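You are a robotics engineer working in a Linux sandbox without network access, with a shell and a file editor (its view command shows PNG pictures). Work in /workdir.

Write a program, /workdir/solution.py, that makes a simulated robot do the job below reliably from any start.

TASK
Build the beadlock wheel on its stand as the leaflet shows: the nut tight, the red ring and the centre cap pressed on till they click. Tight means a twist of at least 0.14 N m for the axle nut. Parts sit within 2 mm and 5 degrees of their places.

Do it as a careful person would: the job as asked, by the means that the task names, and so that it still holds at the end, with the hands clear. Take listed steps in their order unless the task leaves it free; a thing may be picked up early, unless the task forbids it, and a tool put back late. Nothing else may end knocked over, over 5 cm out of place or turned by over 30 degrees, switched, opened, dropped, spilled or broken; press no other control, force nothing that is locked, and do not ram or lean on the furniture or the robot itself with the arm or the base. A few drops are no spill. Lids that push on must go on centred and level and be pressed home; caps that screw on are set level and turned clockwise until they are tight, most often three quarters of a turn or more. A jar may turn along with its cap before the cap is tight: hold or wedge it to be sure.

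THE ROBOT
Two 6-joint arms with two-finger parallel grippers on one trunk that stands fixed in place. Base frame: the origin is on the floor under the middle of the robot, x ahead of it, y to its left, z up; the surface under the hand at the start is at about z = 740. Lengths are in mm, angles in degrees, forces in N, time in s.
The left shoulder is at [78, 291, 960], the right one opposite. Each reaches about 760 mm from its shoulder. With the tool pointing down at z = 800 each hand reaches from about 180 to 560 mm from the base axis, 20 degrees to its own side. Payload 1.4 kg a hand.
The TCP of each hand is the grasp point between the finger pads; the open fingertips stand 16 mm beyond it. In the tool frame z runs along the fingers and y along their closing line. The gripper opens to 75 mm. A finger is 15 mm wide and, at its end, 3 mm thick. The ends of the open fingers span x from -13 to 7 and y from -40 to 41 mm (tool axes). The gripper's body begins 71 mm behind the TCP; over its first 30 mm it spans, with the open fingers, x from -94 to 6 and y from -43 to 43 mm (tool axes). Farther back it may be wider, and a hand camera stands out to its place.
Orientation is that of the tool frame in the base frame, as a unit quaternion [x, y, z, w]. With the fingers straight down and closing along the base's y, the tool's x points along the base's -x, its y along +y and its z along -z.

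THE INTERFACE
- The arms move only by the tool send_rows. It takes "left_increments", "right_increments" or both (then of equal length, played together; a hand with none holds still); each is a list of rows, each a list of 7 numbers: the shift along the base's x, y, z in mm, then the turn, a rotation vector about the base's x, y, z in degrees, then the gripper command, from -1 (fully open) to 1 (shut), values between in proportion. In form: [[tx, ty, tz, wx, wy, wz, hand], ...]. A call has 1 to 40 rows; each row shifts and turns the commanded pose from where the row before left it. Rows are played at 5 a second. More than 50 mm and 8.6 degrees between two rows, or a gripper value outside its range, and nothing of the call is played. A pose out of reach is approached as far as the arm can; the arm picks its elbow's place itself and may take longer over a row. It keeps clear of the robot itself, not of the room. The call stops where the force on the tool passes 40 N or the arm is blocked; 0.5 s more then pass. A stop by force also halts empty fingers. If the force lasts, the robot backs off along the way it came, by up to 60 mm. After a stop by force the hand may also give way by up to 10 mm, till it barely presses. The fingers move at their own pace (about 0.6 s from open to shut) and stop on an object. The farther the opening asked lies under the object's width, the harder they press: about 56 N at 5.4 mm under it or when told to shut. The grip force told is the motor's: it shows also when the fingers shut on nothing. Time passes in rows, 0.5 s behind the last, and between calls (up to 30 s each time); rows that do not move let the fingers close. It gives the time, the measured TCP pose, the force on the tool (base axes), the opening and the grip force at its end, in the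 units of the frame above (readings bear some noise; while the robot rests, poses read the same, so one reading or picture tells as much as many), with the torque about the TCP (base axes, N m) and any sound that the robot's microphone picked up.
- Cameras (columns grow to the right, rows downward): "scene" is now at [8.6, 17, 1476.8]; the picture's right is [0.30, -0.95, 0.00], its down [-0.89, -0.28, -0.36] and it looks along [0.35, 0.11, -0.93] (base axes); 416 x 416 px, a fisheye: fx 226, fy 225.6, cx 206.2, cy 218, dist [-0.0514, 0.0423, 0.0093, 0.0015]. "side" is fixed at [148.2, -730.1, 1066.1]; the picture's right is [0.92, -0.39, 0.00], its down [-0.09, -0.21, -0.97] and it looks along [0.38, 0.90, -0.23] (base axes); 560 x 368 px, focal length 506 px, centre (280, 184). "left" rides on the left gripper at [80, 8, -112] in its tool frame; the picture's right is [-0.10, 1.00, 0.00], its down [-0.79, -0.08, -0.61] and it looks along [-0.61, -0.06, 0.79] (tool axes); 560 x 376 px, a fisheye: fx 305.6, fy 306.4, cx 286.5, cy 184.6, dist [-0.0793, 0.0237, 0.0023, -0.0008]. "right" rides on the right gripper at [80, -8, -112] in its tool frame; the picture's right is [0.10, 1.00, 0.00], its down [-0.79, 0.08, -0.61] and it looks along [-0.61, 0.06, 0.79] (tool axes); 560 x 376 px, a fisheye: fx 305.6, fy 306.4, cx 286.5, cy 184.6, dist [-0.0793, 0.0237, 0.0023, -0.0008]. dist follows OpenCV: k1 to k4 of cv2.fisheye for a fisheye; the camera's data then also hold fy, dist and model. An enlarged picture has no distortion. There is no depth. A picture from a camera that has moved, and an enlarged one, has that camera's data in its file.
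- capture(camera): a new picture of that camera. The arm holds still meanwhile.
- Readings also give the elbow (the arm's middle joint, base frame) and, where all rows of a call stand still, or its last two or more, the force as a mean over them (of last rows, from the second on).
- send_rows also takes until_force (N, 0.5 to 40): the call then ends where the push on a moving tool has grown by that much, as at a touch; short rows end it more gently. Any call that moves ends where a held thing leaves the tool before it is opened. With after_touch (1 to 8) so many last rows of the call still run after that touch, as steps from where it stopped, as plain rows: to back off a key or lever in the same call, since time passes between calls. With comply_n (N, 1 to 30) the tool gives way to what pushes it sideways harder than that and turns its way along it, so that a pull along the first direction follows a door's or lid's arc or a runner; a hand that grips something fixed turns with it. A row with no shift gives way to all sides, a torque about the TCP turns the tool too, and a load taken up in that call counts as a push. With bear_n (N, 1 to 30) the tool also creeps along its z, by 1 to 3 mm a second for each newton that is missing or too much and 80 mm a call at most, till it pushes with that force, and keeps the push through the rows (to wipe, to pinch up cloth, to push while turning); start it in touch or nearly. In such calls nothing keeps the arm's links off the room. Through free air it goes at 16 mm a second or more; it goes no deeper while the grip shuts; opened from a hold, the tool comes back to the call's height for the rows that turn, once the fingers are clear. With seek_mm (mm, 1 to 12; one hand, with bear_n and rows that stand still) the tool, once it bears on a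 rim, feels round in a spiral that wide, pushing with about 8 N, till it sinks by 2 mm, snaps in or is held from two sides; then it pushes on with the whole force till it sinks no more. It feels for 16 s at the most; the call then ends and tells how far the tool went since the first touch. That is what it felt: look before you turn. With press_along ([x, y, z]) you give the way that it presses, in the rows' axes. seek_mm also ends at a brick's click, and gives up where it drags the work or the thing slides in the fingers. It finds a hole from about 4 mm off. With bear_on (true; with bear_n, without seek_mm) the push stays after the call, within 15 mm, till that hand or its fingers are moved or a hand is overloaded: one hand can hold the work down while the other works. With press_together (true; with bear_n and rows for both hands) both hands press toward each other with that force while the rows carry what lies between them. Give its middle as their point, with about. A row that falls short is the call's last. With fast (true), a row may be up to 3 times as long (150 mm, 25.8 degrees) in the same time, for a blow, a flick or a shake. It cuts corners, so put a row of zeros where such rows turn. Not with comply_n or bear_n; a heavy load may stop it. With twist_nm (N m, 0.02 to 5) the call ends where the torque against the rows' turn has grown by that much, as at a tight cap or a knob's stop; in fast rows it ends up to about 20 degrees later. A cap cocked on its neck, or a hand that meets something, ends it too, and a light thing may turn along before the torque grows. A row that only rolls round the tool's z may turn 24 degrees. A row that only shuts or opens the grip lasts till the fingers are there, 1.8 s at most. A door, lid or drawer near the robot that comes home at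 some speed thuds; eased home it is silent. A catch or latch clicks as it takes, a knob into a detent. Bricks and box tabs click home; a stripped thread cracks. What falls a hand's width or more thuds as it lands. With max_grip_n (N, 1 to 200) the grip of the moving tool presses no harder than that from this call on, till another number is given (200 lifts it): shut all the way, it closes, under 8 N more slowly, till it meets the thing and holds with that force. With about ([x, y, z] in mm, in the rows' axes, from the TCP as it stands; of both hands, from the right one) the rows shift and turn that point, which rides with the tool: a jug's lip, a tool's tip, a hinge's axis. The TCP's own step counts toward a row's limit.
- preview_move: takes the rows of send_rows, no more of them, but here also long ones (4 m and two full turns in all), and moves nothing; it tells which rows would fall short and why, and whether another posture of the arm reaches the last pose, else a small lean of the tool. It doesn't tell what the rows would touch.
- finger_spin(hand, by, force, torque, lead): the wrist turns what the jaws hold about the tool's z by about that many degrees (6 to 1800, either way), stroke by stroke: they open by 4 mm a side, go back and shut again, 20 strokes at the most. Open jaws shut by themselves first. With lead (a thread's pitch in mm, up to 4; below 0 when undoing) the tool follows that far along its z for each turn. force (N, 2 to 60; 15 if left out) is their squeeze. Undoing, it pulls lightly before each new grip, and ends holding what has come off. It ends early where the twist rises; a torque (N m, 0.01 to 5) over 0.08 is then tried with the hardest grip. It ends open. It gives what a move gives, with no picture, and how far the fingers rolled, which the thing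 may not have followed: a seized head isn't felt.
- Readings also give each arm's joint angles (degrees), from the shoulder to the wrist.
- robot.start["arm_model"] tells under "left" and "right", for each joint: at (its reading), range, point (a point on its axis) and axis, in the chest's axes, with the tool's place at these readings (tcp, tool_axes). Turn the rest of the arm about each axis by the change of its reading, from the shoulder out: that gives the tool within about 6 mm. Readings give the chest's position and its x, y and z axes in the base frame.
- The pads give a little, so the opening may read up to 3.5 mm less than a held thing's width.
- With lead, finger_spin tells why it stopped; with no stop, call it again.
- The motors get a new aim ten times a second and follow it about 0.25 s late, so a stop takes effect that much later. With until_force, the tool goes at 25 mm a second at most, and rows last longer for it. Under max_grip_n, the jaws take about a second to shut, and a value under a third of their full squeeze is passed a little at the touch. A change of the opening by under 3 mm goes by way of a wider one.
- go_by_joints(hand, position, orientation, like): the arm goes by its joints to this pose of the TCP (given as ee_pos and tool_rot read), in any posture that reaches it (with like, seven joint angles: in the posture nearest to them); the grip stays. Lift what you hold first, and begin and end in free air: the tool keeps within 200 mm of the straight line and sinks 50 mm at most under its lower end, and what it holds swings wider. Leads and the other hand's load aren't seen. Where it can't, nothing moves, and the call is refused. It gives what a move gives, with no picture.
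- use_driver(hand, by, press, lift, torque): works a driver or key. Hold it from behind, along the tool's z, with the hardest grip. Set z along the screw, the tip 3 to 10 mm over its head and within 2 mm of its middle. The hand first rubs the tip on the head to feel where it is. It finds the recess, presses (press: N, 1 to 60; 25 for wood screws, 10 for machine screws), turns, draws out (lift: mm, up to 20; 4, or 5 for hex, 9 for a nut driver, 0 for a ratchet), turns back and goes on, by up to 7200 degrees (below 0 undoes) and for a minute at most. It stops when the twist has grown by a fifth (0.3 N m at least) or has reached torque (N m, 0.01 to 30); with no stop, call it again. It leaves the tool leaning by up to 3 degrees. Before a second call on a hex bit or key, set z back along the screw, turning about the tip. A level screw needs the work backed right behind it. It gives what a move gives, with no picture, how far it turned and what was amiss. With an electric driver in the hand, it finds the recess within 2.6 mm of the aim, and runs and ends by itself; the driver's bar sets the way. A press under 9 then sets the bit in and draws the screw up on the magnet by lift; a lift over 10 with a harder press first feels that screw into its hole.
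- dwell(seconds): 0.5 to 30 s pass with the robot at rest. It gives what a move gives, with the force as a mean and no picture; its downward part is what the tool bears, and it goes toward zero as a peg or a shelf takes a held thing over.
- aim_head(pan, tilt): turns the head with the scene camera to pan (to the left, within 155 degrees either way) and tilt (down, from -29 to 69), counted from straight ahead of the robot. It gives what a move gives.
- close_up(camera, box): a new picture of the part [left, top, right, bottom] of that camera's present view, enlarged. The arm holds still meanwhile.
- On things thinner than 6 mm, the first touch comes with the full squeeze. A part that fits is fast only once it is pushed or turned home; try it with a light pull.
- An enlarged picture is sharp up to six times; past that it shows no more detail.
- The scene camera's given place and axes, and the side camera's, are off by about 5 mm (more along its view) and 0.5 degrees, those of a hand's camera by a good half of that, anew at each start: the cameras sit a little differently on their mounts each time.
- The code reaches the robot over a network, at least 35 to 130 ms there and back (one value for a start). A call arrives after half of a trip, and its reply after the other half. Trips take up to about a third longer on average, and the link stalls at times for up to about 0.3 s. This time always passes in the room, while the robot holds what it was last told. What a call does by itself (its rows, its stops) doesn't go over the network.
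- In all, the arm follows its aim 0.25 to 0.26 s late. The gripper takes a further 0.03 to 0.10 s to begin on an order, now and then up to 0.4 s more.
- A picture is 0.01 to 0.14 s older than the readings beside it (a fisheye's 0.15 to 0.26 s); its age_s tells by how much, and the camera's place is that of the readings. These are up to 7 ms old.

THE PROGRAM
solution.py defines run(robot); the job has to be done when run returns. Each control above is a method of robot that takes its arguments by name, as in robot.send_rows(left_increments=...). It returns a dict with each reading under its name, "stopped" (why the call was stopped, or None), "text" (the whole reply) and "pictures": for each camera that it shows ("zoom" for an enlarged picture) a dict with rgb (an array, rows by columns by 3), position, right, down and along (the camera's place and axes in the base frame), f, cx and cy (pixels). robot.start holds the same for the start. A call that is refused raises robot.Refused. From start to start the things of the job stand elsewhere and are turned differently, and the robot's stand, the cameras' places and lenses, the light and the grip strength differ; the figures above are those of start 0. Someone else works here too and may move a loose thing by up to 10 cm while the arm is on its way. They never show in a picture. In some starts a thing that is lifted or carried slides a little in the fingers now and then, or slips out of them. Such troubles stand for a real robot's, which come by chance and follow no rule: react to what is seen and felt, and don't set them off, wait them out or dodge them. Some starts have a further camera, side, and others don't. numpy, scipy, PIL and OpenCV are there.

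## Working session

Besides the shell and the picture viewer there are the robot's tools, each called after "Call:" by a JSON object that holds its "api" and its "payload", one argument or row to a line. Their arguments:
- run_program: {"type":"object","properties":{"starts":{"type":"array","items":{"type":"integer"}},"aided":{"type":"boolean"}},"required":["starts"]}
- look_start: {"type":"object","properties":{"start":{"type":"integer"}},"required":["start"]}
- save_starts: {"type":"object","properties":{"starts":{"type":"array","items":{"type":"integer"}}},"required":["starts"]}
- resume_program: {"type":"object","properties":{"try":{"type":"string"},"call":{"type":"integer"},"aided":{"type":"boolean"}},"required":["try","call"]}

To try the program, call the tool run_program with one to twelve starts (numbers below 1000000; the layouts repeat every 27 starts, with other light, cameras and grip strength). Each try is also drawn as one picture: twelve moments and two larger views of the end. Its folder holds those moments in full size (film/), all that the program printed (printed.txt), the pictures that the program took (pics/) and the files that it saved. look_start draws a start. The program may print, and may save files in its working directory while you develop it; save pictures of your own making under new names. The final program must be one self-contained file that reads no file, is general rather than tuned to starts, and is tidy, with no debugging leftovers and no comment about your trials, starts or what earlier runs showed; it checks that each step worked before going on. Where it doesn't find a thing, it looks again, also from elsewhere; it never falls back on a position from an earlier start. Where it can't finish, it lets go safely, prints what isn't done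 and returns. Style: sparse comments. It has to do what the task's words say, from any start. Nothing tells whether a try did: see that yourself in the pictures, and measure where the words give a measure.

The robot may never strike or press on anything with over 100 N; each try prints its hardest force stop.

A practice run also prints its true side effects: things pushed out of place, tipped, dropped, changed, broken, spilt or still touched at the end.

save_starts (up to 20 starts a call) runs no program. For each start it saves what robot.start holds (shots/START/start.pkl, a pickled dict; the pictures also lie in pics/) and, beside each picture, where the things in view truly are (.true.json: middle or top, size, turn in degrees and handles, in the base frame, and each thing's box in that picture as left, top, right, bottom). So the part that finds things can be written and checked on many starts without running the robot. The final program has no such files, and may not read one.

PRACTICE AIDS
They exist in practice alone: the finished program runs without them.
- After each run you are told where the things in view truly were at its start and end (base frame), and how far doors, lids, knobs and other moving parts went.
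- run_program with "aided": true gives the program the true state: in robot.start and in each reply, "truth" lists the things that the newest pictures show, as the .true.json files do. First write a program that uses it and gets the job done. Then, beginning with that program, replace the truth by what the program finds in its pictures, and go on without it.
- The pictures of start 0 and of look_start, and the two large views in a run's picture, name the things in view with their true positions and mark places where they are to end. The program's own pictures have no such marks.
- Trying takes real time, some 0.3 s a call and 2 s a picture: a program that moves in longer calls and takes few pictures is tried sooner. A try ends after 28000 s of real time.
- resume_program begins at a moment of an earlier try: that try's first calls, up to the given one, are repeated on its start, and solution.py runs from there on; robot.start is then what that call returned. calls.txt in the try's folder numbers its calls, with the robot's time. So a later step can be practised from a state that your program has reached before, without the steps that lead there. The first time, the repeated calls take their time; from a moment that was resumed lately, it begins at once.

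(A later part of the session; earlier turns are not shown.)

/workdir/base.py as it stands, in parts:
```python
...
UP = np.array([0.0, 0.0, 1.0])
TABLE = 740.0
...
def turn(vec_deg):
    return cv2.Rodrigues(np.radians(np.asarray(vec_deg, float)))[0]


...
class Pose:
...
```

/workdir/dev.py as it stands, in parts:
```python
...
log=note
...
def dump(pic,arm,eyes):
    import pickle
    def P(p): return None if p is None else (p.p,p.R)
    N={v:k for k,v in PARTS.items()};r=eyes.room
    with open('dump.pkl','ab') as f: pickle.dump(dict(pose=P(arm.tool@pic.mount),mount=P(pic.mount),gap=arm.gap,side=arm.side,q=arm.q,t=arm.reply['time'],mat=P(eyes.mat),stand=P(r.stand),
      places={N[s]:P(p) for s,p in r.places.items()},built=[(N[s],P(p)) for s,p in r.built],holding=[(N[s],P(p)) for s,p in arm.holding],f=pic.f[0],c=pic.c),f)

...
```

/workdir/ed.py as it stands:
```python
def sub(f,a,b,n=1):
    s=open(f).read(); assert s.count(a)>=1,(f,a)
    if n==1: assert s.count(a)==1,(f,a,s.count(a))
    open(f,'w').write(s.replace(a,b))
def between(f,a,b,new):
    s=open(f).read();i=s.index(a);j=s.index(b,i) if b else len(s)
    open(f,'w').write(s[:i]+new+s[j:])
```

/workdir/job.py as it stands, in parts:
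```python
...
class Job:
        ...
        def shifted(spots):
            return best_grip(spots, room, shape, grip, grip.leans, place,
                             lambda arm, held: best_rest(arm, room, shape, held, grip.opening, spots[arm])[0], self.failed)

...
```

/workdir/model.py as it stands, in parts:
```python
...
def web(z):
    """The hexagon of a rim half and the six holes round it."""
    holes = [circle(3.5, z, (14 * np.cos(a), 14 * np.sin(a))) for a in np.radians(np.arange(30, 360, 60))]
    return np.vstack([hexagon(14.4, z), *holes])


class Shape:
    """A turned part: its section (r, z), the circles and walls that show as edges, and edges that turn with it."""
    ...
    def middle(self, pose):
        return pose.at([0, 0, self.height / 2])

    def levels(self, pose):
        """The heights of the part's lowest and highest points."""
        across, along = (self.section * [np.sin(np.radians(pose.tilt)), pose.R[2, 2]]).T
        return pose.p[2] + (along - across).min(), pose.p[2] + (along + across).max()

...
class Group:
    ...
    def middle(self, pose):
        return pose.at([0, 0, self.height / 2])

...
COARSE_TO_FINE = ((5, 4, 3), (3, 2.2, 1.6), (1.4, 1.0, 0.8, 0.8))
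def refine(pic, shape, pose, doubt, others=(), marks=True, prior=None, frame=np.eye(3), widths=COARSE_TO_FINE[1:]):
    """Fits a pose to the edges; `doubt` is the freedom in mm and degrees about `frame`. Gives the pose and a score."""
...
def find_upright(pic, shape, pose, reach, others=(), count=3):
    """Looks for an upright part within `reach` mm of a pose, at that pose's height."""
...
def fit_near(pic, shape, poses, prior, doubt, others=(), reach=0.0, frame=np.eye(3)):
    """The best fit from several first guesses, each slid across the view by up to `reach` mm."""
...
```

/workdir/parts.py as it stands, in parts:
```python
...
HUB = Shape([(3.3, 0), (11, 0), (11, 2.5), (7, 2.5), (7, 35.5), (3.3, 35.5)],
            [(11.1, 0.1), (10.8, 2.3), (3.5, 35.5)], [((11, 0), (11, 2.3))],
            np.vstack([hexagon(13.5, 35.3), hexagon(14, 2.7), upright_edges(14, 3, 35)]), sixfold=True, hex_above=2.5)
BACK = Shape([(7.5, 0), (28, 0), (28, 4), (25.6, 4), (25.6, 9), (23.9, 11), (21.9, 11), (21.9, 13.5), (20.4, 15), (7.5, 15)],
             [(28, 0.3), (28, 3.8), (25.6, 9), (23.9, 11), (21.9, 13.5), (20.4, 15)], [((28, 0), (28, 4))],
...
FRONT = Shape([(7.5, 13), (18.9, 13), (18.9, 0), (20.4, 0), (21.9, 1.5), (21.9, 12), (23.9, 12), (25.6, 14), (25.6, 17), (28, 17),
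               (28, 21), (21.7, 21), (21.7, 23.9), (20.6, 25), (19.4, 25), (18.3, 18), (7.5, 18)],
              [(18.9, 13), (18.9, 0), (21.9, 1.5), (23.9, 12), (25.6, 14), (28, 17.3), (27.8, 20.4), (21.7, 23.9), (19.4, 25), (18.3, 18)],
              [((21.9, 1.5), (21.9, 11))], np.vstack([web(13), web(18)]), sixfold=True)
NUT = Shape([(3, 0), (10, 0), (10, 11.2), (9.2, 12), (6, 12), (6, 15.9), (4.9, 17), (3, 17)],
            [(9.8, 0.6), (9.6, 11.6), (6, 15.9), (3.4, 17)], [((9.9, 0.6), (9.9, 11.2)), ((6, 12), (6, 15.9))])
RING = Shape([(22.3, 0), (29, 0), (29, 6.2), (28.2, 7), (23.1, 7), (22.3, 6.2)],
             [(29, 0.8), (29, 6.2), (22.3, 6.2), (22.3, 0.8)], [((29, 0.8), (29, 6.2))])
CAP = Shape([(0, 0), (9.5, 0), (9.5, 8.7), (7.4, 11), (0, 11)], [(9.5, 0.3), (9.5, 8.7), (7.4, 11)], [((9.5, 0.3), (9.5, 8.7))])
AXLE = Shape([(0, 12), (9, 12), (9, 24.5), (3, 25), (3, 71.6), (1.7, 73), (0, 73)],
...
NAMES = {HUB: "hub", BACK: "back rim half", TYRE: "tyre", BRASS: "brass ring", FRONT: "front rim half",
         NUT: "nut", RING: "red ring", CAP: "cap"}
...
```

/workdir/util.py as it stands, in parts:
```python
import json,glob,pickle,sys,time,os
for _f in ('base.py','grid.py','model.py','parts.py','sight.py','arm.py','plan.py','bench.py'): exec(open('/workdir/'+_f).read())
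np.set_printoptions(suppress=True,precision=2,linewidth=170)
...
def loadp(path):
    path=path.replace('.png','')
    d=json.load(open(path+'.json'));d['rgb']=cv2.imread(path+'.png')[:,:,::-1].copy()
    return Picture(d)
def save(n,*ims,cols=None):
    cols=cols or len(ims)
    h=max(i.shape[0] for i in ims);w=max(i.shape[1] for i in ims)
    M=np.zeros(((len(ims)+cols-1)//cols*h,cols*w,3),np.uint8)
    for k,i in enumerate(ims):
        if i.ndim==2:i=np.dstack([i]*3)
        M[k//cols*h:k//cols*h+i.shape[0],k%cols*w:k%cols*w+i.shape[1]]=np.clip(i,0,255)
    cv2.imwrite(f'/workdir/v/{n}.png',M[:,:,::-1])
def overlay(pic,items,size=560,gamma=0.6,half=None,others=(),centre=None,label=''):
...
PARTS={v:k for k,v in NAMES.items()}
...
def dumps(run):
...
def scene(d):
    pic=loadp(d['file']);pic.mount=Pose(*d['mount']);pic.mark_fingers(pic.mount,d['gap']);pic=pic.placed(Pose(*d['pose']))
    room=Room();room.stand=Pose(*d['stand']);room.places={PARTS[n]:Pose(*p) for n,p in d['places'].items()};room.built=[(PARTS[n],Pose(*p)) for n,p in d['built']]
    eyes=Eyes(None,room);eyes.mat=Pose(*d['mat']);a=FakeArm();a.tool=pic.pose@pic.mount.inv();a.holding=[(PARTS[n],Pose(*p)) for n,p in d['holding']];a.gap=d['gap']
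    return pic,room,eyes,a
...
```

Call:
{"api": "run_program", "payload": {
  "starts": [219,230,223],
  "aided": true
}}

```text
start 219: the program ran to its end; ended at 579 s after 376 calls; force stops 0; side effects: none; picture: runs/049_start219/film.png
truly, at the start (base frame, mm): hexagon hub middle [313.0, -21.0, 758.0], turned 0.0 degrees; back rim half middle [535.0, -67.0, 748.0], turned -177.0 degrees; brass weight ring middle [462.0, -73.0, 753.0], turned -90.0 degrees; crawler tyre middle [511.0, 242.0, 762.0], turned -9.0 degrees; front rim half middle [359.0, 215.0, 753.0], turned -47.0 degrees; axle nut middle [322.0, -71.0, 748.0], turned -4.0 degrees; beadlock ring middle [358.0, -165.0, 743.0], turned -108.0 degrees; centre cap middle [356.0, 72.0, 745.0], turned 86.0 degrees; brown mailer left front ear middle [323.0, -473.0, 741.0], turned to -0.0 degrees (shut 90.0, open 0.0); brown mailer front wall middle [322.0, -580.0, 741.0], turned to 0.0 degrees (shut 90.0, open 0.0); brown mailer left outer wall middle [402.0, -463.0, 741.0], turned to -0.0 degrees (shut 90.0, open 0.0); brown mailer left wall top middle [402.0, -430.0, 741.0], turned to -0.0 degrees (shut 90.0, open 0.0); brown mailer left inner wall middle [402.0, -399.0, 741.0], turned to -0.0 degrees (shut 90.0, open 0.0); brown mailer middle [402.0, -580.0, 741.0], turned -90.0 degrees; brown mailer left back ear middle [481.0, -473.0, 741.0], turned to 0.0 degrees (shut 90.0, open 0.0); printed bumper middle [420.0, -285.0, 749.0], turned -6.0 degrees
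truly, at the end (base frame, mm): hexagon hub middle [363.0, 17.0, 749.0], turned -50.0 degrees; back rim half middle [517.0, -138.0, 748.0], turned -41.0 degrees; brass weight ring middle [410.0, -110.0, 766.0], turned -162.0 degrees; crawler tyre middle [511.0, 242.0, 762.0], turned -9.0 degrees; front rim half middle [397.0, 150.0, 753.0], turned 177.0 degrees; axle nut middle [366.0, -56.0, 750.0], turned -113.0 degrees; beadlock ring middle [299.0, 214.0, 743.0], turned 128.0 degrees; centre cap middle [340.0, 117.0, 750.0], turned -43.0 degrees; door lever middle [139.0, 472.0, 1021.0], turned to -0.0 degrees (shut 0.0, open 40.0); brown mailer left front ear middle [323.0, -473.0, 741.0], turned to -0.0 degrees (shut 90.0, open 0.0); printed bumper middle [420.0, -285.0, 749.0], turned -6.0 degrees; brown mailer left inner wall middle [402.0, -399.0, 741.0], turned to -0.0 degrees (shut 90.0, open 0.0); brown mailer left wall top middle [402.0, -430.0, 741.0], turned to -0.0 degrees (shut 90.0, open 0.0); brown mailer left outer wall middle [402.0, -463.0, 741.0], turned to -0.0 degrees (shut 90.0, open 0.0); brown mailer front wall middle [322.0, -580.0, 741.0], turned to 0.0 degrees (shut 90.0, open 0.0); door middle [-150.0, 472.0, 999.0], turned to 0.0 degrees (shut 0.0, open 100.0)
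truly, parts that move: brown mailer left front ear turns from 90 (shut) to 0 (open) degrees: -0 at the start, -0 to -0 on the way, -0 at the end; brown mailer front wall turns from 90 (shut) to 0 (open) degrees: 0 at the start, 0 to 0 on the way, 0 at the end; brown mailer left outer wall turns from 90 (shut) to 0 (open) degrees: -0 at the start, -0 to -0 on the way, -0 at the end; brown mailer left wall top turns from 90 (shut) to 0 (open) degrees: -0 at the start, -0 to -0 on the way, -0 at the end; brown mailer left inner wall turns from 90 (shut) to 0 (open) degrees: -0 at the start, -0 to -0 on the way, -0 at the end; brown mailer left back ear turns from 90 (shut) to 0 (open) degrees: 0 at the start, 0 to 0 on the way, 0 at the end; door lever turns from 0 (shut) to 40 (open) degrees: -0 at the start, -0 to -0 on the way, -0 at the end; door turns from 0 (shut) to 100 (open) degrees: 0 at the start, 0 to 0 on the way, 0 at the end

start 230: the program ran to its end; ended at 562 s after 365 calls; force stops 0; side effects: none; picture: runs/049_start230/film.png
truly, at the start (base frame, mm): hexagon hub middle [494.0, 89.0, 758.0], turned 180.0 degrees; back rim half middle [332.0, -6.0, 748.0], turned -158.0 degrees; brass weight ring middle [423.0, 112.0, 753.0], turned 161.0 degrees; crawler tyre middle [626.0, 52.0, 762.0], turned -157.0 degrees; front rim half middle [432.0, -185.0, 753.0], turned -141.0 degrees; axle nut middle [391.0, 29.0, 748.0], turned -155.0 degrees; beadlock ring middle [310.0, -195.0, 743.0], turned 89.0 degrees; centre cap middle [479.0, 186.0, 745.0], turned 36.0 degrees; door middle [334.0, 687.0, 999.0], turned to 0.0 degrees (shut 0.0, open 100.0); printed bumper middle [202.0, -251.0, 749.0], turned -51.0 degrees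; door lever middle [538.0, 483.0, 1021.0], turned to -0.0 degrees (shut 0.0, open 40.0); wheel stand middle [481.0, -35.0, 776.0], turned -135.0 degrees; wheel leaflet middle [677.0, -228.0, 873.0], turned -144.0 degrees; brown mailer left inner wall middle [108.0, -319.0, 741.0], turned to -0.0 degrees (shut 90.0, open 0.0); brown mailer left lid wing middle [163.0, -490.0, 741.0], turned to 0.0 degrees (shut 90.0, open 0.0)
truly, at the end (base frame, mm): hexagon hub middle [513.0, 104.0, 749.0], turned 16.0 degrees; back rim half middle [375.0, 37.0, 748.0], turned -59.0 degrees; brass weight ring middle [415.0, -175.0, 766.0], turned -10.0 degrees; crawler tyre middle [626.0, 52.0, 762.0], turned -157.0 degrees; front rim half middle [268.0, -108.0, 753.0], turned -66.0 degrees; axle nut middle [352.0, -53.0, 750.0], turned -110.0 degrees; beadlock ring middle [397.0, 81.0, 769.0], turned 104.0 degrees; centre cap middle [486.0, 195.0, 745.0], turned 138.0 degrees; printed bumper middle [202.0, -251.0, 749.0], turned -51.0 degrees; brown mailer left lid wing middle [163.0, -490.0, 741.0], turned to 0.0 degrees (shut 90.0, open 0.0); door lever middle [538.0, 483.0, 1021.0], turned to -0.0 degrees (shut 0.0, open 40.0); brown mailer back wall middle [37.0, -504.0, 741.0], turned to -0.0 degrees (shut 90.0, open 0.0); brown mailer lid middle [93.0, -560.0, 741.0], turned to -0.0 degrees (shut 90.0, open 0.0); brown mailer middle [-20.0, -447.0, 741.0], turned -135.0 degrees; door middle [334.0, 687.0, 999.0], turned to 0.0 degrees (shut 0.0, open 100.0); brown mailer tuck flap middle [146.0, -613.0, 741.0], turned to -0.0 degrees (shut 90.0, open 0.0)
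truly, parts that move: door turns from 0 (shut) to 100 (open) degrees: 0 at the start, 0 to 0 on the way, 0 at the end; door lever turns from 0 (shut) to 40 (open) degrees: -0 at the start, -0 to -0 on the way, -0 at the end; brown mailer left inner wall turns from 90 (shut) to 0 (open) degrees: -0 at the start, -0 to -0 on the way, -0 at the end; brown mailer left lid wing turns from 90 (shut) to 0 (open) degrees: 0 at the start, 0 to 0 on the way, 0 at the end; brown mailer back wall turns from 90 (shut) to 0 (open) degrees: -0 at the start, -0 to -0 on the way, -0 at the end; brown mailer lid turns from 90 (shut) to 0 (open) degrees: -0 at the start, -0 to -0 on the way, -0 at the end; brown mailer tuck flap turns from 90 (shut) to 0 (open) degrees: -0 at the start, -0 to -0 on the way, -0 at the end; brown mailer left wall top turns from 90 (shut) to 0 (open) degrees: -0 at the start, -0 to -0 on the way, -0 at the end

start 223: the program ran to its end; ended at 538 s after 361 calls; force stops 0; side effects: none; picture: runs/049_start223/film.png
truly, at the start (base frame, mm): hexagon hub middle [485.0, -81.0, 758.0], turned -61.0 degrees; back rim half middle [301.0, 45.0, 748.0], turned 126.0 degrees; brass weight ring middle [394.0, 136.0, 753.0], turned -19.0 degrees; crawler tyre middle [645.0, 83.0, 762.0], turned -133.0 degrees; front rim half middle [251.0, -89.0, 753.0], turned 172.0 degrees; axle nut middle [569.0, 198.0, 748.0], turned 88.0 degrees; beadlock ring middle [586.0, -56.0, 743.0], turned 58.0 degrees; centre cap middle [368.0, -158.0, 745.0], turned 112.0 degrees; printed bumper middle [202.0, -180.0, 749.0], turned -51.0 degrees; wheel stand middle [481.0, 35.0, 776.0], turned -135.0 degrees; brown mailer left inner wall middle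 [108.0, -248.0, 741.0], turned to -0.0 degrees (shut 90.0, open 0.0); brown mailer left lid wing middle [163.0, -420.0, 741.0], turned to 0.0 degrees (shut 90.0, open 0.0)
truly, at the end (base frame, mm): hexagon hub middle [398.0, -85.0, 749.0], turned -147.0 degrees; back rim half middle [571.0, 214.0, 748.0], turned 109.0 degrees; brass weight ring middle [408.0, 140.0, 766.0], turned 166.0 degrees; crawler tyre middle [645.0, 83.0, 762.0], turned -133.0 degrees; front rim half middle [365.0, 28.0, 753.0], turned -42.0 degrees; axle nut middle [474.0, 197.0, 750.0], turned 175.0 degrees; beadlock ring middle [330.0, -81.0, 743.0], turned 75.0 degrees; centre cap middle [535.0, 231.0, 750.0], turned -178.0 degrees; brown mailer left lid wing middle [163.0, -420.0, 741.0], turned to 0.0 degrees (shut 90.0, open 0.0); printed bumper middle [202.0, -180.0, 749.0], turned -51.0 degrees; brown mailer left inner wall middle [108.0, -248.0, 741.0], turned to -0.0 degrees (shut 90.0, open 0.0); brown mailer lid middle [93.0, -489.0, 741.0], turned to -0.0 degrees (shut 90.0, open 0.0); brown mailer back wall middle [37.0, -433.0, 741.0], turned to -0.0 degrees (shut 90.0, open 0.0); brown mailer tuck flap middle [146.0, -542.0, 741.0], turned to -0.0 degrees (shut 90.0, open 0.0); brown mailer middle [-20.0, -376.0, 741.0], turned -135.0 degrees; mailer leaflet middle [275.0, -671.0, 873.0], turned -135.0 degrees
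truly, parts that move: brown mailer left inner wall turns from 90 (shut) to 0 (open) degrees: -0 at the start, -0 to -0 on the way, -0 at the end; brown mailer left lid wing turns from 90 (shut) to 0 (open) degrees: 0 at the start, 0 to 0 on the way, 0 at the end; door lever turns from 0 (shut) to 40 (open) degrees: -0 at the start, -0 to -0 on the way, -0 at the end; door turns from 0 (shut) to 100 (open) degrees: 0 at the start, 0 to 0 on the way, 0 at the end; brown mailer lid turns from 90 (shut) to 0 (open) degrees: -0 at the start, -0 to -0 on the way, -0 at the end; brown mailer tuck flap turns from 90 (shut) to 0 (open) degrees: -0 at the start, -0 to -0 on the way, -0 at the end; brown mailer front wall turns from 90 (shut) to 0 (open) degrees: 0 at the start, 0 to 0 on the way, 0 at the end; brown mailer left back ear turns from 90 (shut) to 0 (open) degrees: 0 at the start, 0 to 0 on the way, 0 at the end
```

```bash
cd /workdir; for r in 219 230 223; do echo == $r; grep -E '=====|topple|set down|TRUTH|MISHAP|gap|STOPPED' runs/049_start$r/log.txt | cut -c1-230 | awk '!/TRUTH/ || ++n%3==0'; done
```

```text
== 219
===== hub
topple hub 66.11 left -67.41 50
topple hub 64.73 left -60.02 50
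gap 13.0 14 [-1.26 -1.74 -0.33 -0.03  0.09 -0.19] [0.7 0.  0. ]
set down [-1.38  0.51 -0.57  0.6   0.05 -0.28] 89.68 (np.float64(740.4167899287256), np.float64(762.4305478871936)) [0.2 0.5 6.3]
TRUTH hub [{'name': 'hexagon hub', 'centre': [363.0, 17.0, 749.0], 'size': [22.0, 22.0, 36.0], 'yaw': -50.0, 'tilt': 97, 'foot_top_z': [736.0, 762.0]}]
===== nut
topple nut 67.38 right 100.51 50
topple nut 67.32 right 129.59 -40
gap 19.2 20 [-1.13  0.34 -3.67  0.21 -0.2   0.14] [ 0.2 -0.9  0.1]
set down [ 1.11 -2.03 -0.26  0.01  0.1  -0.28] 85.1 (np.float64(740.329990076209), np.float64(761.2131933558247)) [-1.5 -3.1  7.4]
TRUTH nut [{'name': 'axle nut', 'centre': [366.0, -56.0, 750.0], 'size': [20.0, 20.0, 17.0], 'yaw': -113.0, 'tilt': 90, 'foot_top_z': [737.0, 763.0]}]
===== cap
topple cap 67.09 left 22.51 50
topple cap 67.07 left 22.36 50
gap 17.7 19 [-0.75 -0.13 -0.13  0.06  0.17  0.02] [ 0.6 -1.5 -0.6]
set down [-0.26 -1.15 -2.21 -0.2  -0.05 -0.22] 90.11 (np.float64(742.2200020567786), np.float64(761.2373433249134)) [0.5 1.6 7. ]
TRUTH cap [{'name': 'centre cap', 'centre': [340.0, 117.0, 750.0], 'size': [19.0, 19.0, 11.0], 'yaw': -43.0, 'tilt': 90, 'foot_top_z': [737.0, 762.0]}]
===== front rim half
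topple front rim half 60.07 left 73.93 -40
topple front rim half 60.08 left 73.87 -40
gap 54.6 56 [-2.94 -1.23 -1.33 -0.23  0.54 -0.2 ] [ 1.7 -0.2  0.9]
set down [ 0.58 -1.5  -1.03 -0.24 -0.48 -0.28] 94.67 (np.float64(739.8261930400706), np.float64(795.9659926126693)) [-1.2  0.6  5.9]
TRUTH front rim half [{'name': 'front rim half', 'centre': [397.0, 150.0, 753.0], 'size': [56.0, 56.0, 25.0], 'yaw': 177.0, 'tilt': 0, 'foot_top_z': [740.0, 765.0]}]
===== brass ring
topple brass ring 58.66 right 73.92 50
topple brass ring 58.55 right 73.87 50
gap 50.5 50.7 [ 2.18  2.29  1.87  0.51 -0.89  0.28] [-0.7 -0.1 -0.1]
set down [ 0.23  0.41 -0.47  0.6  -0.19 -0.02] 94.49 (np.float64(740.4933951654508), np.float64(793.0743468374193)) [ 2.  -0.7  5.3]
TRUTH brass ring [{'name': 'brass weight ring', 'centre': [410.0, -110.0, 766.0], 'size': [51.0, 51.0, 26.0], 'yaw': -162.0, 'tilt': 90, 'foot_top_z': [732.0, 799.0]}]
===== red ring
topple red ring 58.08 left -42.11 50
topple red ring 58.07 left -42.15 50
gap 56.9 58 [ 1.21  0.63 -0.52  0.13 -0.16 -0.  ] [ 1.  -0.5  0.1]
set down [ 0.99  1.45 -0.23 -0.01 -0.32  0.03] 99.89 (np.float64(740.3428248203164), np.float64(798.5461221066543)) [-0.2  1.1  7.7]
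TRUTH red ring [{'name': 'beadlock ring', 'centre': [299.0, 214.0, 743.0], 'size': [58.0, 58.0, 7.0], 'yaw': 128.0, 'tilt': 180, 'foot_top_z': [740.0, 747.0]}]
===== back rim half
topple back rim half 60.08 right 55.71 50
topple back rim half 60.07 right 55.79 50
gap 54.4 56 [-0.07 -0.31 -1.82 -0.04 -0.03 -0.29] [1.  0.1 0. ]
set down [-0.88 -0.77  0.63  0.96 -0.14  0.08] 99.03 (np.float64(740.97176856464), np.float64(796.9054433584329)) [-0.1  0.   6.8]
TRUTH back rim half [{'name': 'back rim half', 'centre': [517.0, -138.0, 748.0], 'size': [56.0, 56.0, 15.0], 'yaw': -41.0, 'tilt': 180, 'foot_top_z': [740.0, 755.0]}]
== 230
===== hub
topple hub 64.89 left -61.67 50
topple hub 65.27 left -59.85 50
gap 13.0 14 [-1.08 -1.83 -0.11 -0.12 -0.1  -0.48] [-1.1  0.4  0.6]
set down [-0.72  0.94 -2.5  -0.29 -0.38 -0.36] 89.66 (np.float64(742.3421523969754), np.float64(764.3565013130643)) [-3.  -0.2  6.5]
TRUTH hub [{'name': 'hexagon hub', 'centre': [513.0, 104.0, 749.0], 'size': [22.0, 22.0, 36.0], 'yaw': 16.0, 'tilt': 97, 'foot_top_z': [732.0, 766.0]}]
===== nut
topple nut 68.34 right 90.78 50
topple nut 68.32 right 90.9 50
gap 18.5 20 [ 0.18  0.66 -0.41 -0.05 -0.1  -0.06] [0.4 1.  0. ]
set down [-1.53 -2.07 -5.57 -0.45  0.57  0.02] 90.13 (np.float64(745.5711681790033), np.float64(765.596000931175)) [ 0.1 -1.   5.8]
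TRUTH nut [{'name': 'axle nut', 'centre': [352.0, -53.0, 750.0], 'size': [20.0, 20.0, 17.0], 'yaw': -110.0, 'tilt': 90, 'foot_top_z': [736.0, 764.0]}]
===== cap
topple cap 66.49 left -74.96 50
topple cap 66.51 left -74.99 50
gap 17.6 19 [-1.65  0.74 -1.28  0.13  0.15  0.21] [ 0.5  1.  -1.3]
set down [-0.31  0.67 -1.78 -0.17 -0.1   0.08] 89.84 (np.float64(741.7375843840495), np.float64(760.761144270646)) [-1.8 -0.6  6.8]
TRUTH cap [{'name': 'centre cap', 'centre': [486.0, 195.0, 745.0], 'size': [19.0, 19.0, 11.0], 'yaw': 138.0, 'tilt': 180, 'foot_top_z': [740.0, 751.0]}]
===== front rim half
topple front rim half 60.04 left -37.55 50
topple front rim half 59.99 left -37.66 50
gap 54.6 56 [-2.22 -1.59  0.11  0.03  0.03 -0.23] [ 1.4 -1.6 -0.2]
set down [-2.41  2.95 -0.31  0.27  1.26  0.31] 89.21 (np.float64(740.1672514912315), np.float64(796.2169931699553)) [-1.8  1.3  5.5]
TRUTH front rim half [{'name': 'front rim half', 'centre': [268.0, -108.0, 753.0], 'size': [56.0, 56.0, 25.0], 'yaw': -66.0, 'tilt': 0, 'foot_top_z': [740.0, 765.0]}]
===== brass ring
topple brass ring 57.3 right 19.4 50
topple brass ring 57.07 right 37.78 50
gap 50.3 50.7 [-1.02  0.38  0.3   0.21 -0.07  0.1 ] [ 0.3  0.8 -0.3]
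set down [-1.85  0.81  0.42  0.75  0.22  0.05] 94.3 (np.float64(739.6042583154242), np.float64(792.1102679088273)) [-0.6 -0.2  6.2]
TRUTH brass ring [{'name': 'brass weight ring', 'centre': [415.0, -175.0, 766.0], 'size': [51.0, 51.0, 26.0], 'yaw': -10.0, 'tilt': 90, 'foot_top_z': [730.0, 801.0]}]
===== red ring
topple red ring 60.5 right -50.64 -35
topple red ring 60.46 right -50.9 -35
gap 56.4 58 [-2.62 -1.01 -3.77 -0.41  0.56  0.04] [ 1.2 -0.1  0.5]
set down [-1.08  0.62  0.7  -0.38 -0.29  0.1 ] 89.83 (np.float64(739.235531610202), np.float64(797.2537306689572)) [0.6 0.2 4.3]
TRUTH red ring [{'name': 'beadlock ring', 'centre': [395.0, 88.0, 769.0], 'size': [58.0, 58.0, 7.0], 'yaw': 98.0, 'tilt': 90, 'foot_top_z': [728.0, 810.0]}]
===== back rim half
topple back rim half 59.67 left -93.44 50
topple back rim half 59.69 left -93.51 50
gap 54.6 56 [ 0.62 -0.05 -1.35 -0.14 -0.63 -0.23] [-1.   1.3  0.4]
set down [ -3.99   2.21 -11.76   0.4    0.08  -0.31] 100.29 (np.float64(753.7716671798631), np.float64(809.5853529162287)) [1.4 1.3 5. ]
TRUTH back rim half [{'name': 'back rim half', 'centre': [375.0, 37.0, 748.0], 'size': [56.0, 56.0, 15.0], 'yaw': -59.0, 'tilt': 180, 'foot_top_z': [740.0, 755.0]}]
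== 223
===== hub
topple hub 61.65 right 56.73 50
topple hub 61.62 right 57.18 50
gap 13.1 14 [ 0.62 -0.36 -0.62 -0.    0.07 -0.13] [ 1.7 -0.3  0.9]
set down [-1.01 -0.17 -1.61  0.59 -0.19 -0.04] 89.53 (np.float64(741.3888138622108), np.float64(763.4084074103858)) [-1.1  1.   6.5]
TRUTH hub [{'name': 'hexagon hub', 'centre': [398.0, -85.0, 749.0], 'size': [22.0, 22.0, 36.0], 'yaw': -147.0, 'tilt': 97, 'foot_top_z': [732.0, 766.0]}]
===== nut
topple nut 65.08 left -11.04 50
topple nut 65.05 left -11.19 50
gap 18.4 20 [ 0.12  0.27 -1.69  0.03 -0.17 -0.04] [1.  0.1 0.6]
set down [-1.24 -0.48 -1.21 -0.5   0.52  0.26] 84.46 (np.float64(740.5639416906002), np.float64(761.5521646025816)) [-0.9  0.6  4.4]
TRUTH nut [{'name': 'axle nut', 'centre': [467.0, 198.0, 750.0], 'size': [20.0, 20.0, 17.0], 'yaw': 176.0, 'tilt': 90, 'foot_top_z': [738.0, 762.0]}]
===== cap
topple cap 66.31 left -56.1 50
topple cap 66.35 left -56.2 50
gap 17.8 19 [ 0.79 -0.89  0.   -0.26 -0.33 -0.07] [ 0.4  1.3 -0.4]
set down [-0.4   0.07  2.   -0.67  0.17  0.06] 89.34 (np.float64(737.8339432626584), np.float64(756.9330365627111)) [-0.3 -0.7  5.5]
TRUTH cap [{'name': 'centre cap', 'centre': [536.0, 231.0, 750.0], 'size': [19.0, 19.0, 11.0], 'yaw': -178.0, 'tilt': 90, 'foot_top_z': [740.0, 759.0]}]
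===== front rim half
topple front rim half 58.35 right -41.78 -40
topple front rim half 58.34 right -41.04 -40
gap 54.6 56 [-1.53  0.68  1.1  -0.1   0.24  0.16] [-0.1  0.1  0. ]
set down [-1.1   1.76 -0.47  0.27  0.19  0.37] 94.69 (np.float64(739.2595794105234), np.float64(795.3991318022403)) [-0.2  0.   5.7]
TRUTH front rim half [{'name': 'front rim half', 'centre': [355.0, 31.0, 753.0], 'size': [56.0, 56.0, 25.0], 'yaw': -44.0, 'tilt': 0, 'foot_top_z': [740.0, 765.0]}]
===== brass ring
topple brass ring 57.29 left -86.01 50
topple brass ring 57.56 left -85.59 50
gap 50.5 50.7 [-0.01 -0.02 -0.61  0.25 -0.43 -0.13] [-1.   0.9 -0.3]
set down [ 1.1   0.25 -0.89 -0.54 -0.73  0.19] 94.66 (np.float64(740.8919880800778), np.float64(793.5368997558882)) [ 0.9 -0.2  4.1]
TRUTH brass ring [{'name': 'brass weight ring', 'centre': [408.0, 140.0, 766.0], 'size': [51.0, 51.0, 26.0], 'yaw': 166.0, 'tilt': 90, 'foot_top_z': [732.0, 800.0]}]
===== red ring
topple red ring 59.74 right 25.01 50
topple red ring 59.71 right 25.0 50
gap 56.8 58 [-1.21 -0.66 -3.63 -0.48  0.29 -0.36] [ 1.6  1.  -0.4]
set down [ 1.55  0.58  0.49  0.67  0.04 -0.03] 99.34 (np.float64(739.4303423295539), np.float64(797.667489276441)) [-1.3 -0.9  9.7]
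TRUTH red ring [{'name': 'beadlock ring', 'centre': [330.0, -81.0, 743.0], 'size': [58.0, 58.0, 7.0], 'yaw': 75.0, 'tilt': 180, 'foot_top_z': [740.0, 747.0]}]
===== back rim half
topple back rim half 68.67 left -61.67 50
topple back rim half 68.86 left -61.13 50
gap 54.5 56 [-1.23  2.97 -0.39  0.38  0.3   0.35] [-1.1  0.7 -0.5]
set down [ 0.44 -0.14 -0.37 -0.53 -0.39 -0.3 ] 99.38 (np.float64(742.0926601438988), np.float64(797.99566660614)) [-3.8  0.4  7. ]
TRUTH back rim half [{'name': 'back rim half', 'centre': [571.0, 214.0, 748.0], 'size': [56.0, 56.0, 15.0], 'yaw': 109.0, 'tilt': 180, 'foot_top_z': [740.0, 755.0]}]
```

```bash
cd /workdir && cat > t_tum0.py <<'E'
from util import *
import re
cases=[]
for r in ('049_start219','049_start230','049_start223'):
    D=dumps(r);T=[l for l in open(f'runs/{r}/log.txt') if l.startswith('TRUTH')]
    # wide look followed by close look, the part missing from places and not held
    k=0
    for i,d in enumerate(D):
        miss=[n for n in NAMES.values() if n not in d['places']]
        d['miss']=miss[0] if miss and not d['holding'] else None
    groups={}
    for i,d in enumerate(D):
        if d['miss'] and i>6: groups.setdefault((d['miss'],tuple(np.round(d['q']/2))),[]).append(i)
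    # merge by time order
    seq=[];last=None
    for i,d in enumerate(D):
        if d['miss'] and i>6:
            if last is None or last['miss']!=d['miss'] or last['side']!=d['side'] or np.abs(last['q']-d['q']).max()>1: seq.append([])
            seq[-1].append(d);last=d
    seq=[s for s in seq if len(s)>=3]
    print(r,len(seq),len(T))
    for s,t in zip(seq[-len(T):],T):
        tr=eval(t[t.index('['):])
        assert t.startswith('TRUTH '+s[0]['miss']),(t,s[0]['miss'])
        if tr: cases.append(dict(run=r,name=s[0]['miss'],wide=s[-2],close=s[-1],truth=tr[0]))
pickle.dump(cases,open('tum.pkl','wb'));print(len(cases))
ims=[]
for c in cases[1::3]:
    pic=loadp(c['close']['file']);im=cv2.resize((255*(pic.rgb/255.)**.6).astype(np.uint8),(270,270),interpolation=cv2.INTER_AREA)
    cv2.putText(im,c['name']+' %d'%c['truth']['tilt'],(3,12),0,.42,(255,0,255),1);ims.append(im)
save('a',*ims,cols=7)
E
python3 t_tum0.py
```

```text
049_start219 22 21
049_start230 23 21Traceback (most recent call last):
  File "/workdir/t_tum0.py", line 24, in <module>
    assert t.startswith('TRUTH '+s[0]['miss']),(t,s[0]['miss'])
           ~~~~~~~~~~~~^^^^^^^^^^^^^^^^^^^^^^^
AssertionError: ("TRUTH hub [{'name': 'hexagon hub', 'centre': [513.0, 104.0, 749.0], 'size': [22.0, 22.0, 36.0], 'yaw': 16.0, 'tilt': 97, 'foot_top_z': [732.0, 766.0]}]\n", 'nut')
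```

View /workdir/v/a.png

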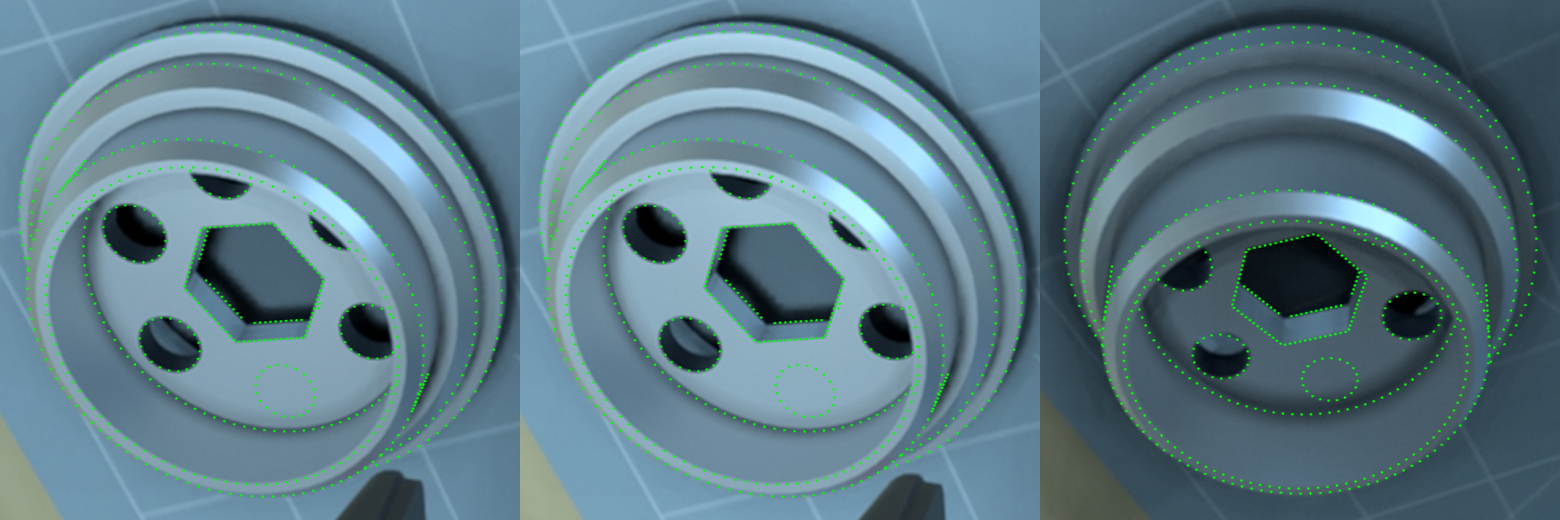

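```bash
cd /workdir && python3 - <<'E'
from ed import *
between('t_tum0.py',"    for s,t in zip(seq","pickle.dump",'''    for name in NAMES.values():
      S=[s for s in seq if s[0]['miss']==name];TT=[t for t in T if t.startswith('TRUTH '+name)]
      if len(S)!=len(TT): print(name,[(len(s),s[0]['t'],s[0]['gap']) for s in S],len(TT))
      S=[s for s in S if s[0]['gap']>73 and s[-1]['f']>s[-2]['f']*1.3]
      for s,t in zip(S[-len(TT):],TT):
        tr=eval(t[t.index('['):])
        if tr: cases.append(dict(run=r,name=name,wide=s[-2],close=s[-1],truth=tr[0]))
''')
E
python3 t_tum0.py
```

```text
049_start219 22 21
hub [(3, 67.2, 13.0), (3, 99.9, 74.9), (3, 102.7, 74.9), (3, 106.1, 74.9)] 3
049_start230 23 21
brass ring [(3, 350.3, 74.9), (3, 404.1, 74.2), (3, 407.6, 74.2), (3, 411.1, 74.2)] 3
cap [(4, 198.5, 17.6), (3, 234.0, 75.0), (4, 237.2, 75.0), (3, 241.4, 75.0)] 3
049_start223 23 21
back rim half [(3, 491.1, 54.5), (3, 526.0, 74.4), (3, 529.4, 74.4), (3, 533.1, 74.4)] 3
front rim half [(3, 283.0, 54.6), (3, 314.8, 74.8), (3, 318.1, 74.8), (3, 321.6, 74.8)] 3
63
```

View /workdir/v/a.png

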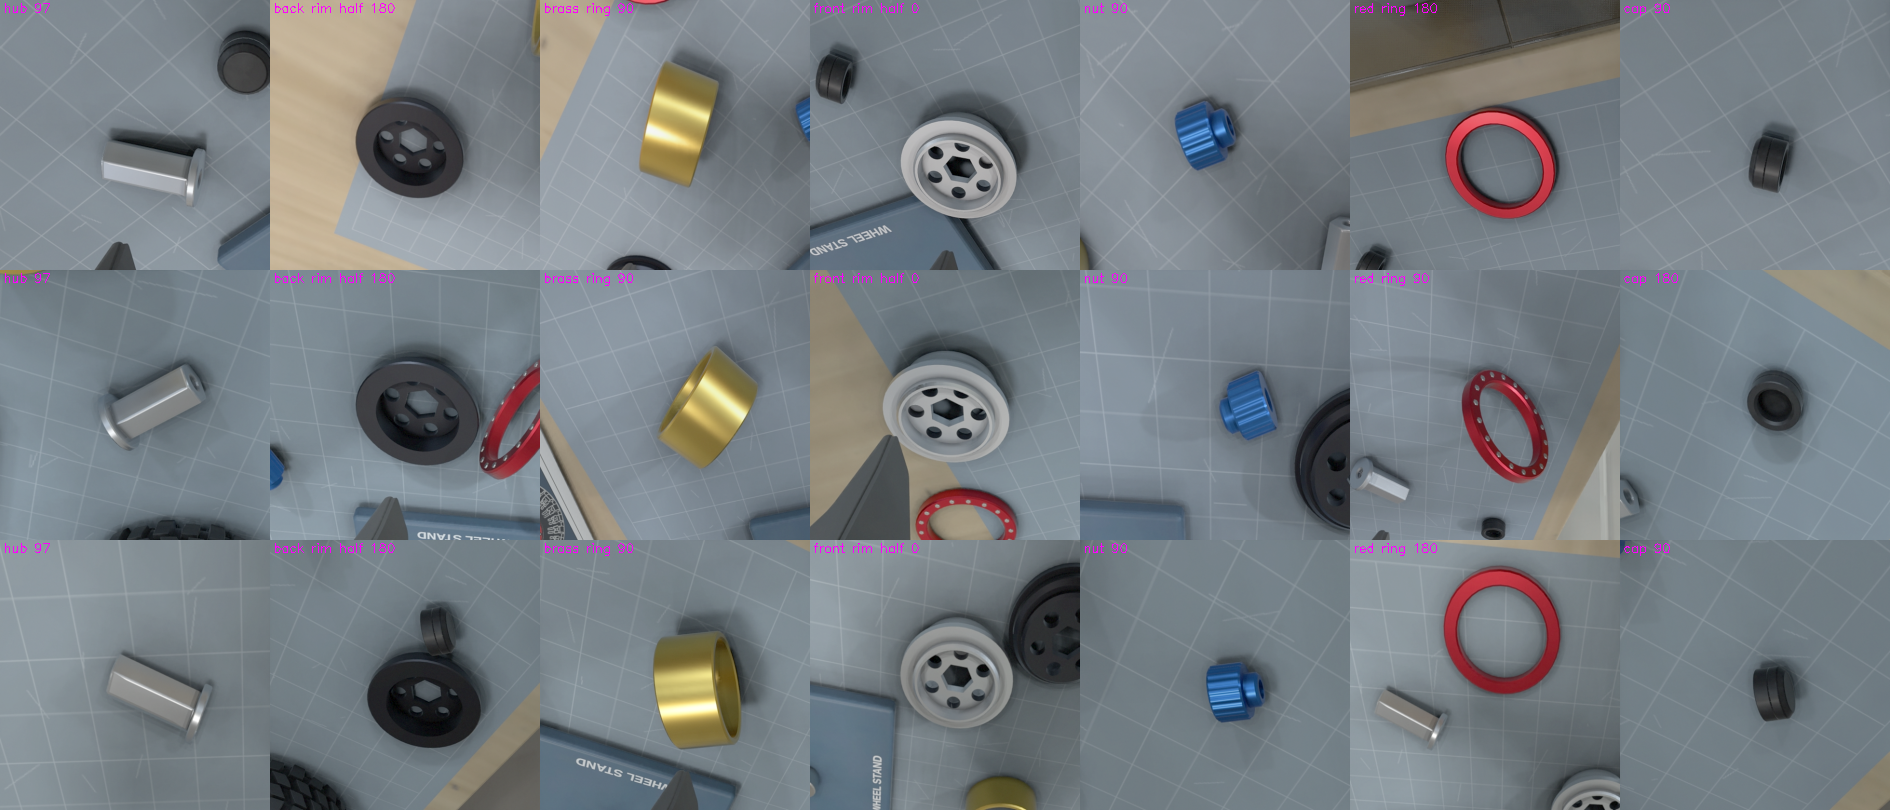

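```bash
cd /workdir && python3 - <<'E'
from ed import *
between('parts.py','BACK = Shape(','TYRE = ','''BACK = Shape([(7.5, 10), (18.9, 10), (18.9, 0), (28, 0), (28, 4), (25.6, 4), (25.6, 9), (23.9, 11), (21.9, 11), (21.9, 13.5),
              (20.4, 15), (7.5, 15)],
             [(18.9, 0), (28, 0.3), (28, 3.8), (25.6, 9), (23.9, 11), (21.9, 13.5), (20.4, 15)], [((28, 0), (28, 4))],
             np.vstack([web(10), web(15)]), sixfold=True)
''')
between('parts.py','CAP = Shape(','AXLE = ','''CAP = Shape([(0, 6), (6.1, 6), (6.1, 0), (9.5, 0), (9.5, 8.7), (7.4, 11), (0, 11)],
            [(6.1, 0), (9.5, 0.3), (9.5, 8.7), (7.4, 11)], [((9.5, 0.3), (9.5, 8.7))])
''')
sub('parts.py','[(11.1, 0.1), (10.8, 2.3), (3.5, 35.5)]','[(3.5, 0), (11.1, 0.1), (10.8, 2.3), (3.5, 35.5)]')
sub('parts.py','[(9.8, 0.6), (9.6, 11.6), (6, 15.9), (3.4, 17)]','[(3.4, 0), (9.8, 0.6), (9.6, 11.6), (6, 15.9), (3.4, 17)]')
E
cat > t_tum1.py <<'E'
from util import *
cases=pickle.load(open('tum.pkl','rb'));ims=[]
for c in cases:
    sh=PARTS[c['name']]
    if sh is FRONT: continue
    if len(sys.argv)>1 and c['name'] not in sys.argv[1:]: continue
    pic,room,eyes,a=scene(c['close']);m=np.array(c['truth']['centre']);fits=[]
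    for tw in range(0,360,15) if c['truth']['tilt']<170 else [0]:
        R=turn([0,0,tw])@turn([0,c['truth']['tilt'],0])@turn([0,0,30]);P=Pose(m-R[:,2]*sh.height/2,R);P=P.shifted(UP*(TABLE-sh.levels(P)[0]))
        fits.append(P)
    if len(fits)==1: P,s=find_upright(pic,sh,fits[0],20)
    else:
        P,s=fit_near(pic,sh,fits,None,[5,5,.1,2,2,10],(),20)
    P,s=refine(pic,sh,P,[9,9,9,5,5,5],widths=COARSE_TO_FINE)
    print(c['name'],c['truth']['tilt'],round(P.tilt),sh.middle(P)-m,round(sh.levels(P)[0]-TABLE,1),round(s,2))
    ims.append(overlay(pic,[(sh,P)],size=310,gamma=.45,label='%.2f'%s))
save('a',*ims[::2][:24],cols=6)
E
python3 t_tum1.py hub nut cap 'back rim half' 'brass ring'
```

```text
hub 97 95 [ 4.87 -4.   -2.18] -2.8 0.61
hub 97 98 [ 5.93 -3.46  0.09] -0.2 0.62
hub 97 100 [ 5.66 -3.08 -1.51] -2.5 0.59
back rim half 180 180 [ 4.81 -2.39 -2.17] -1.8 0.53
back rim half 180 180 [ 4.41 -2.73 -1.96] -1.5 0.54
back rim half 180 180 [ 4.8  -2.38 -1.42] -1.1 0.55
brass ring 90 91 [ 2.81 -3.61  1.92] 2.4 0.63
brass ring 90 89 [ 3.33 -3.7   0.55] 1.0 0.64
brass ring 90 91 [ 2.23 -4.35  1.83] 2.2 0.58
nut 90 88 [ 4.11 -2.49 -0.82] -1.0 0.51
nut 90 93 [ 3.97 -2.38 -0.25] -0.4 0.51
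nut 90 89 [ 3.5  -2.78  1.21] 1.0 0.55
cap 90 91 [ 4.41 -3.14 -1.05] -0.6 0.56
cap 90 90 [ 4.42 -3.63 -1.1 ] -0.6 0.67
cap 90 90 [ 4.23 -3.36 -1.21] -0.7 0.65
hub 97 98 [-1.98  4.04 -6.38] -6.8 0.54
hub 97 102 [-2.53  1.97 -6.03] -7.5 0.57
hub 97 97 [-7.85  6.34  0.77] 0.6 0.58
back rim half 180 179 [-6.61  4.89 -0.57] -0.3 0.55
back rim half 180 180 [-6.45  4.91 -0.74] -0.4 0.58
back rim half 180 180 [-6.5   4.69 -0.84] -0.5 0.55
brass ring 90 91 [-7.65  4.22  1.64] 2.0 0.58
brass ring 90 89 [-6.89  4.6   0.95] 1.4 0.63
brass ring 90 90 [-6.73  5.01  0.48] 1.1 0.71
nut 90 91 [-8.04  3.71  3.35] 3.3 0.59
nut 90 93 [-6.51  5.48 -1.63] -1.7 0.54
nut 90 92 [-8.42  3.69  3.37] 3.3 0.59
cap 180 180 [-6.14  4.91 -2.22] -2.8 0.66
cap 180 179 [-6.92  4.69 -1.52] -2.1 0.69
cap 180 180 [-5.82  5.09 -2.37] -2.9 0.67
hub 97 97 [-3.79  2.89  1.81] 1.6 0.65
hub 97 99 [-2.77  3.48 -1.98] -2.6 0.54
hub 97 100 [-4.81  2.    3.21] 2.4 0.58
back rim half 180 180 [ 2.16  0.88 -1.41] -1.0 0.55
back rim half 180 180 [ 1.88  0.94 -0.79] -0.4 0.53
back rim half 180 180 [ 2.09  0.88 -1.01] -0.6 0.54
brass ring 90 90 [-1.54  4.21  1.6 ] 2.2 0.58
brass ring 90 89 [-1.02  5.33  1.69] 2.1 0.63
brass ring 90 89 [-2.07  3.66  3.26] 3.6 0.64
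nut 90 94 [0.03 1.96 0.97] 0.8 0.47
nut 90 92 [ 0.98  2.24 -0.2 ] -0.3 0.55
nut 90 91 [ 4.61  2.14 -4.75] -4.8 0.51
cap 90 90 [0.94 2.64 0.48] 1.0 0.6
cap 90 90 [ 1.57  2.05 -0.65] -0.2 0.64
cap 90 90 [ 3.76  2.05 -2.74] -2.2 0.58
```

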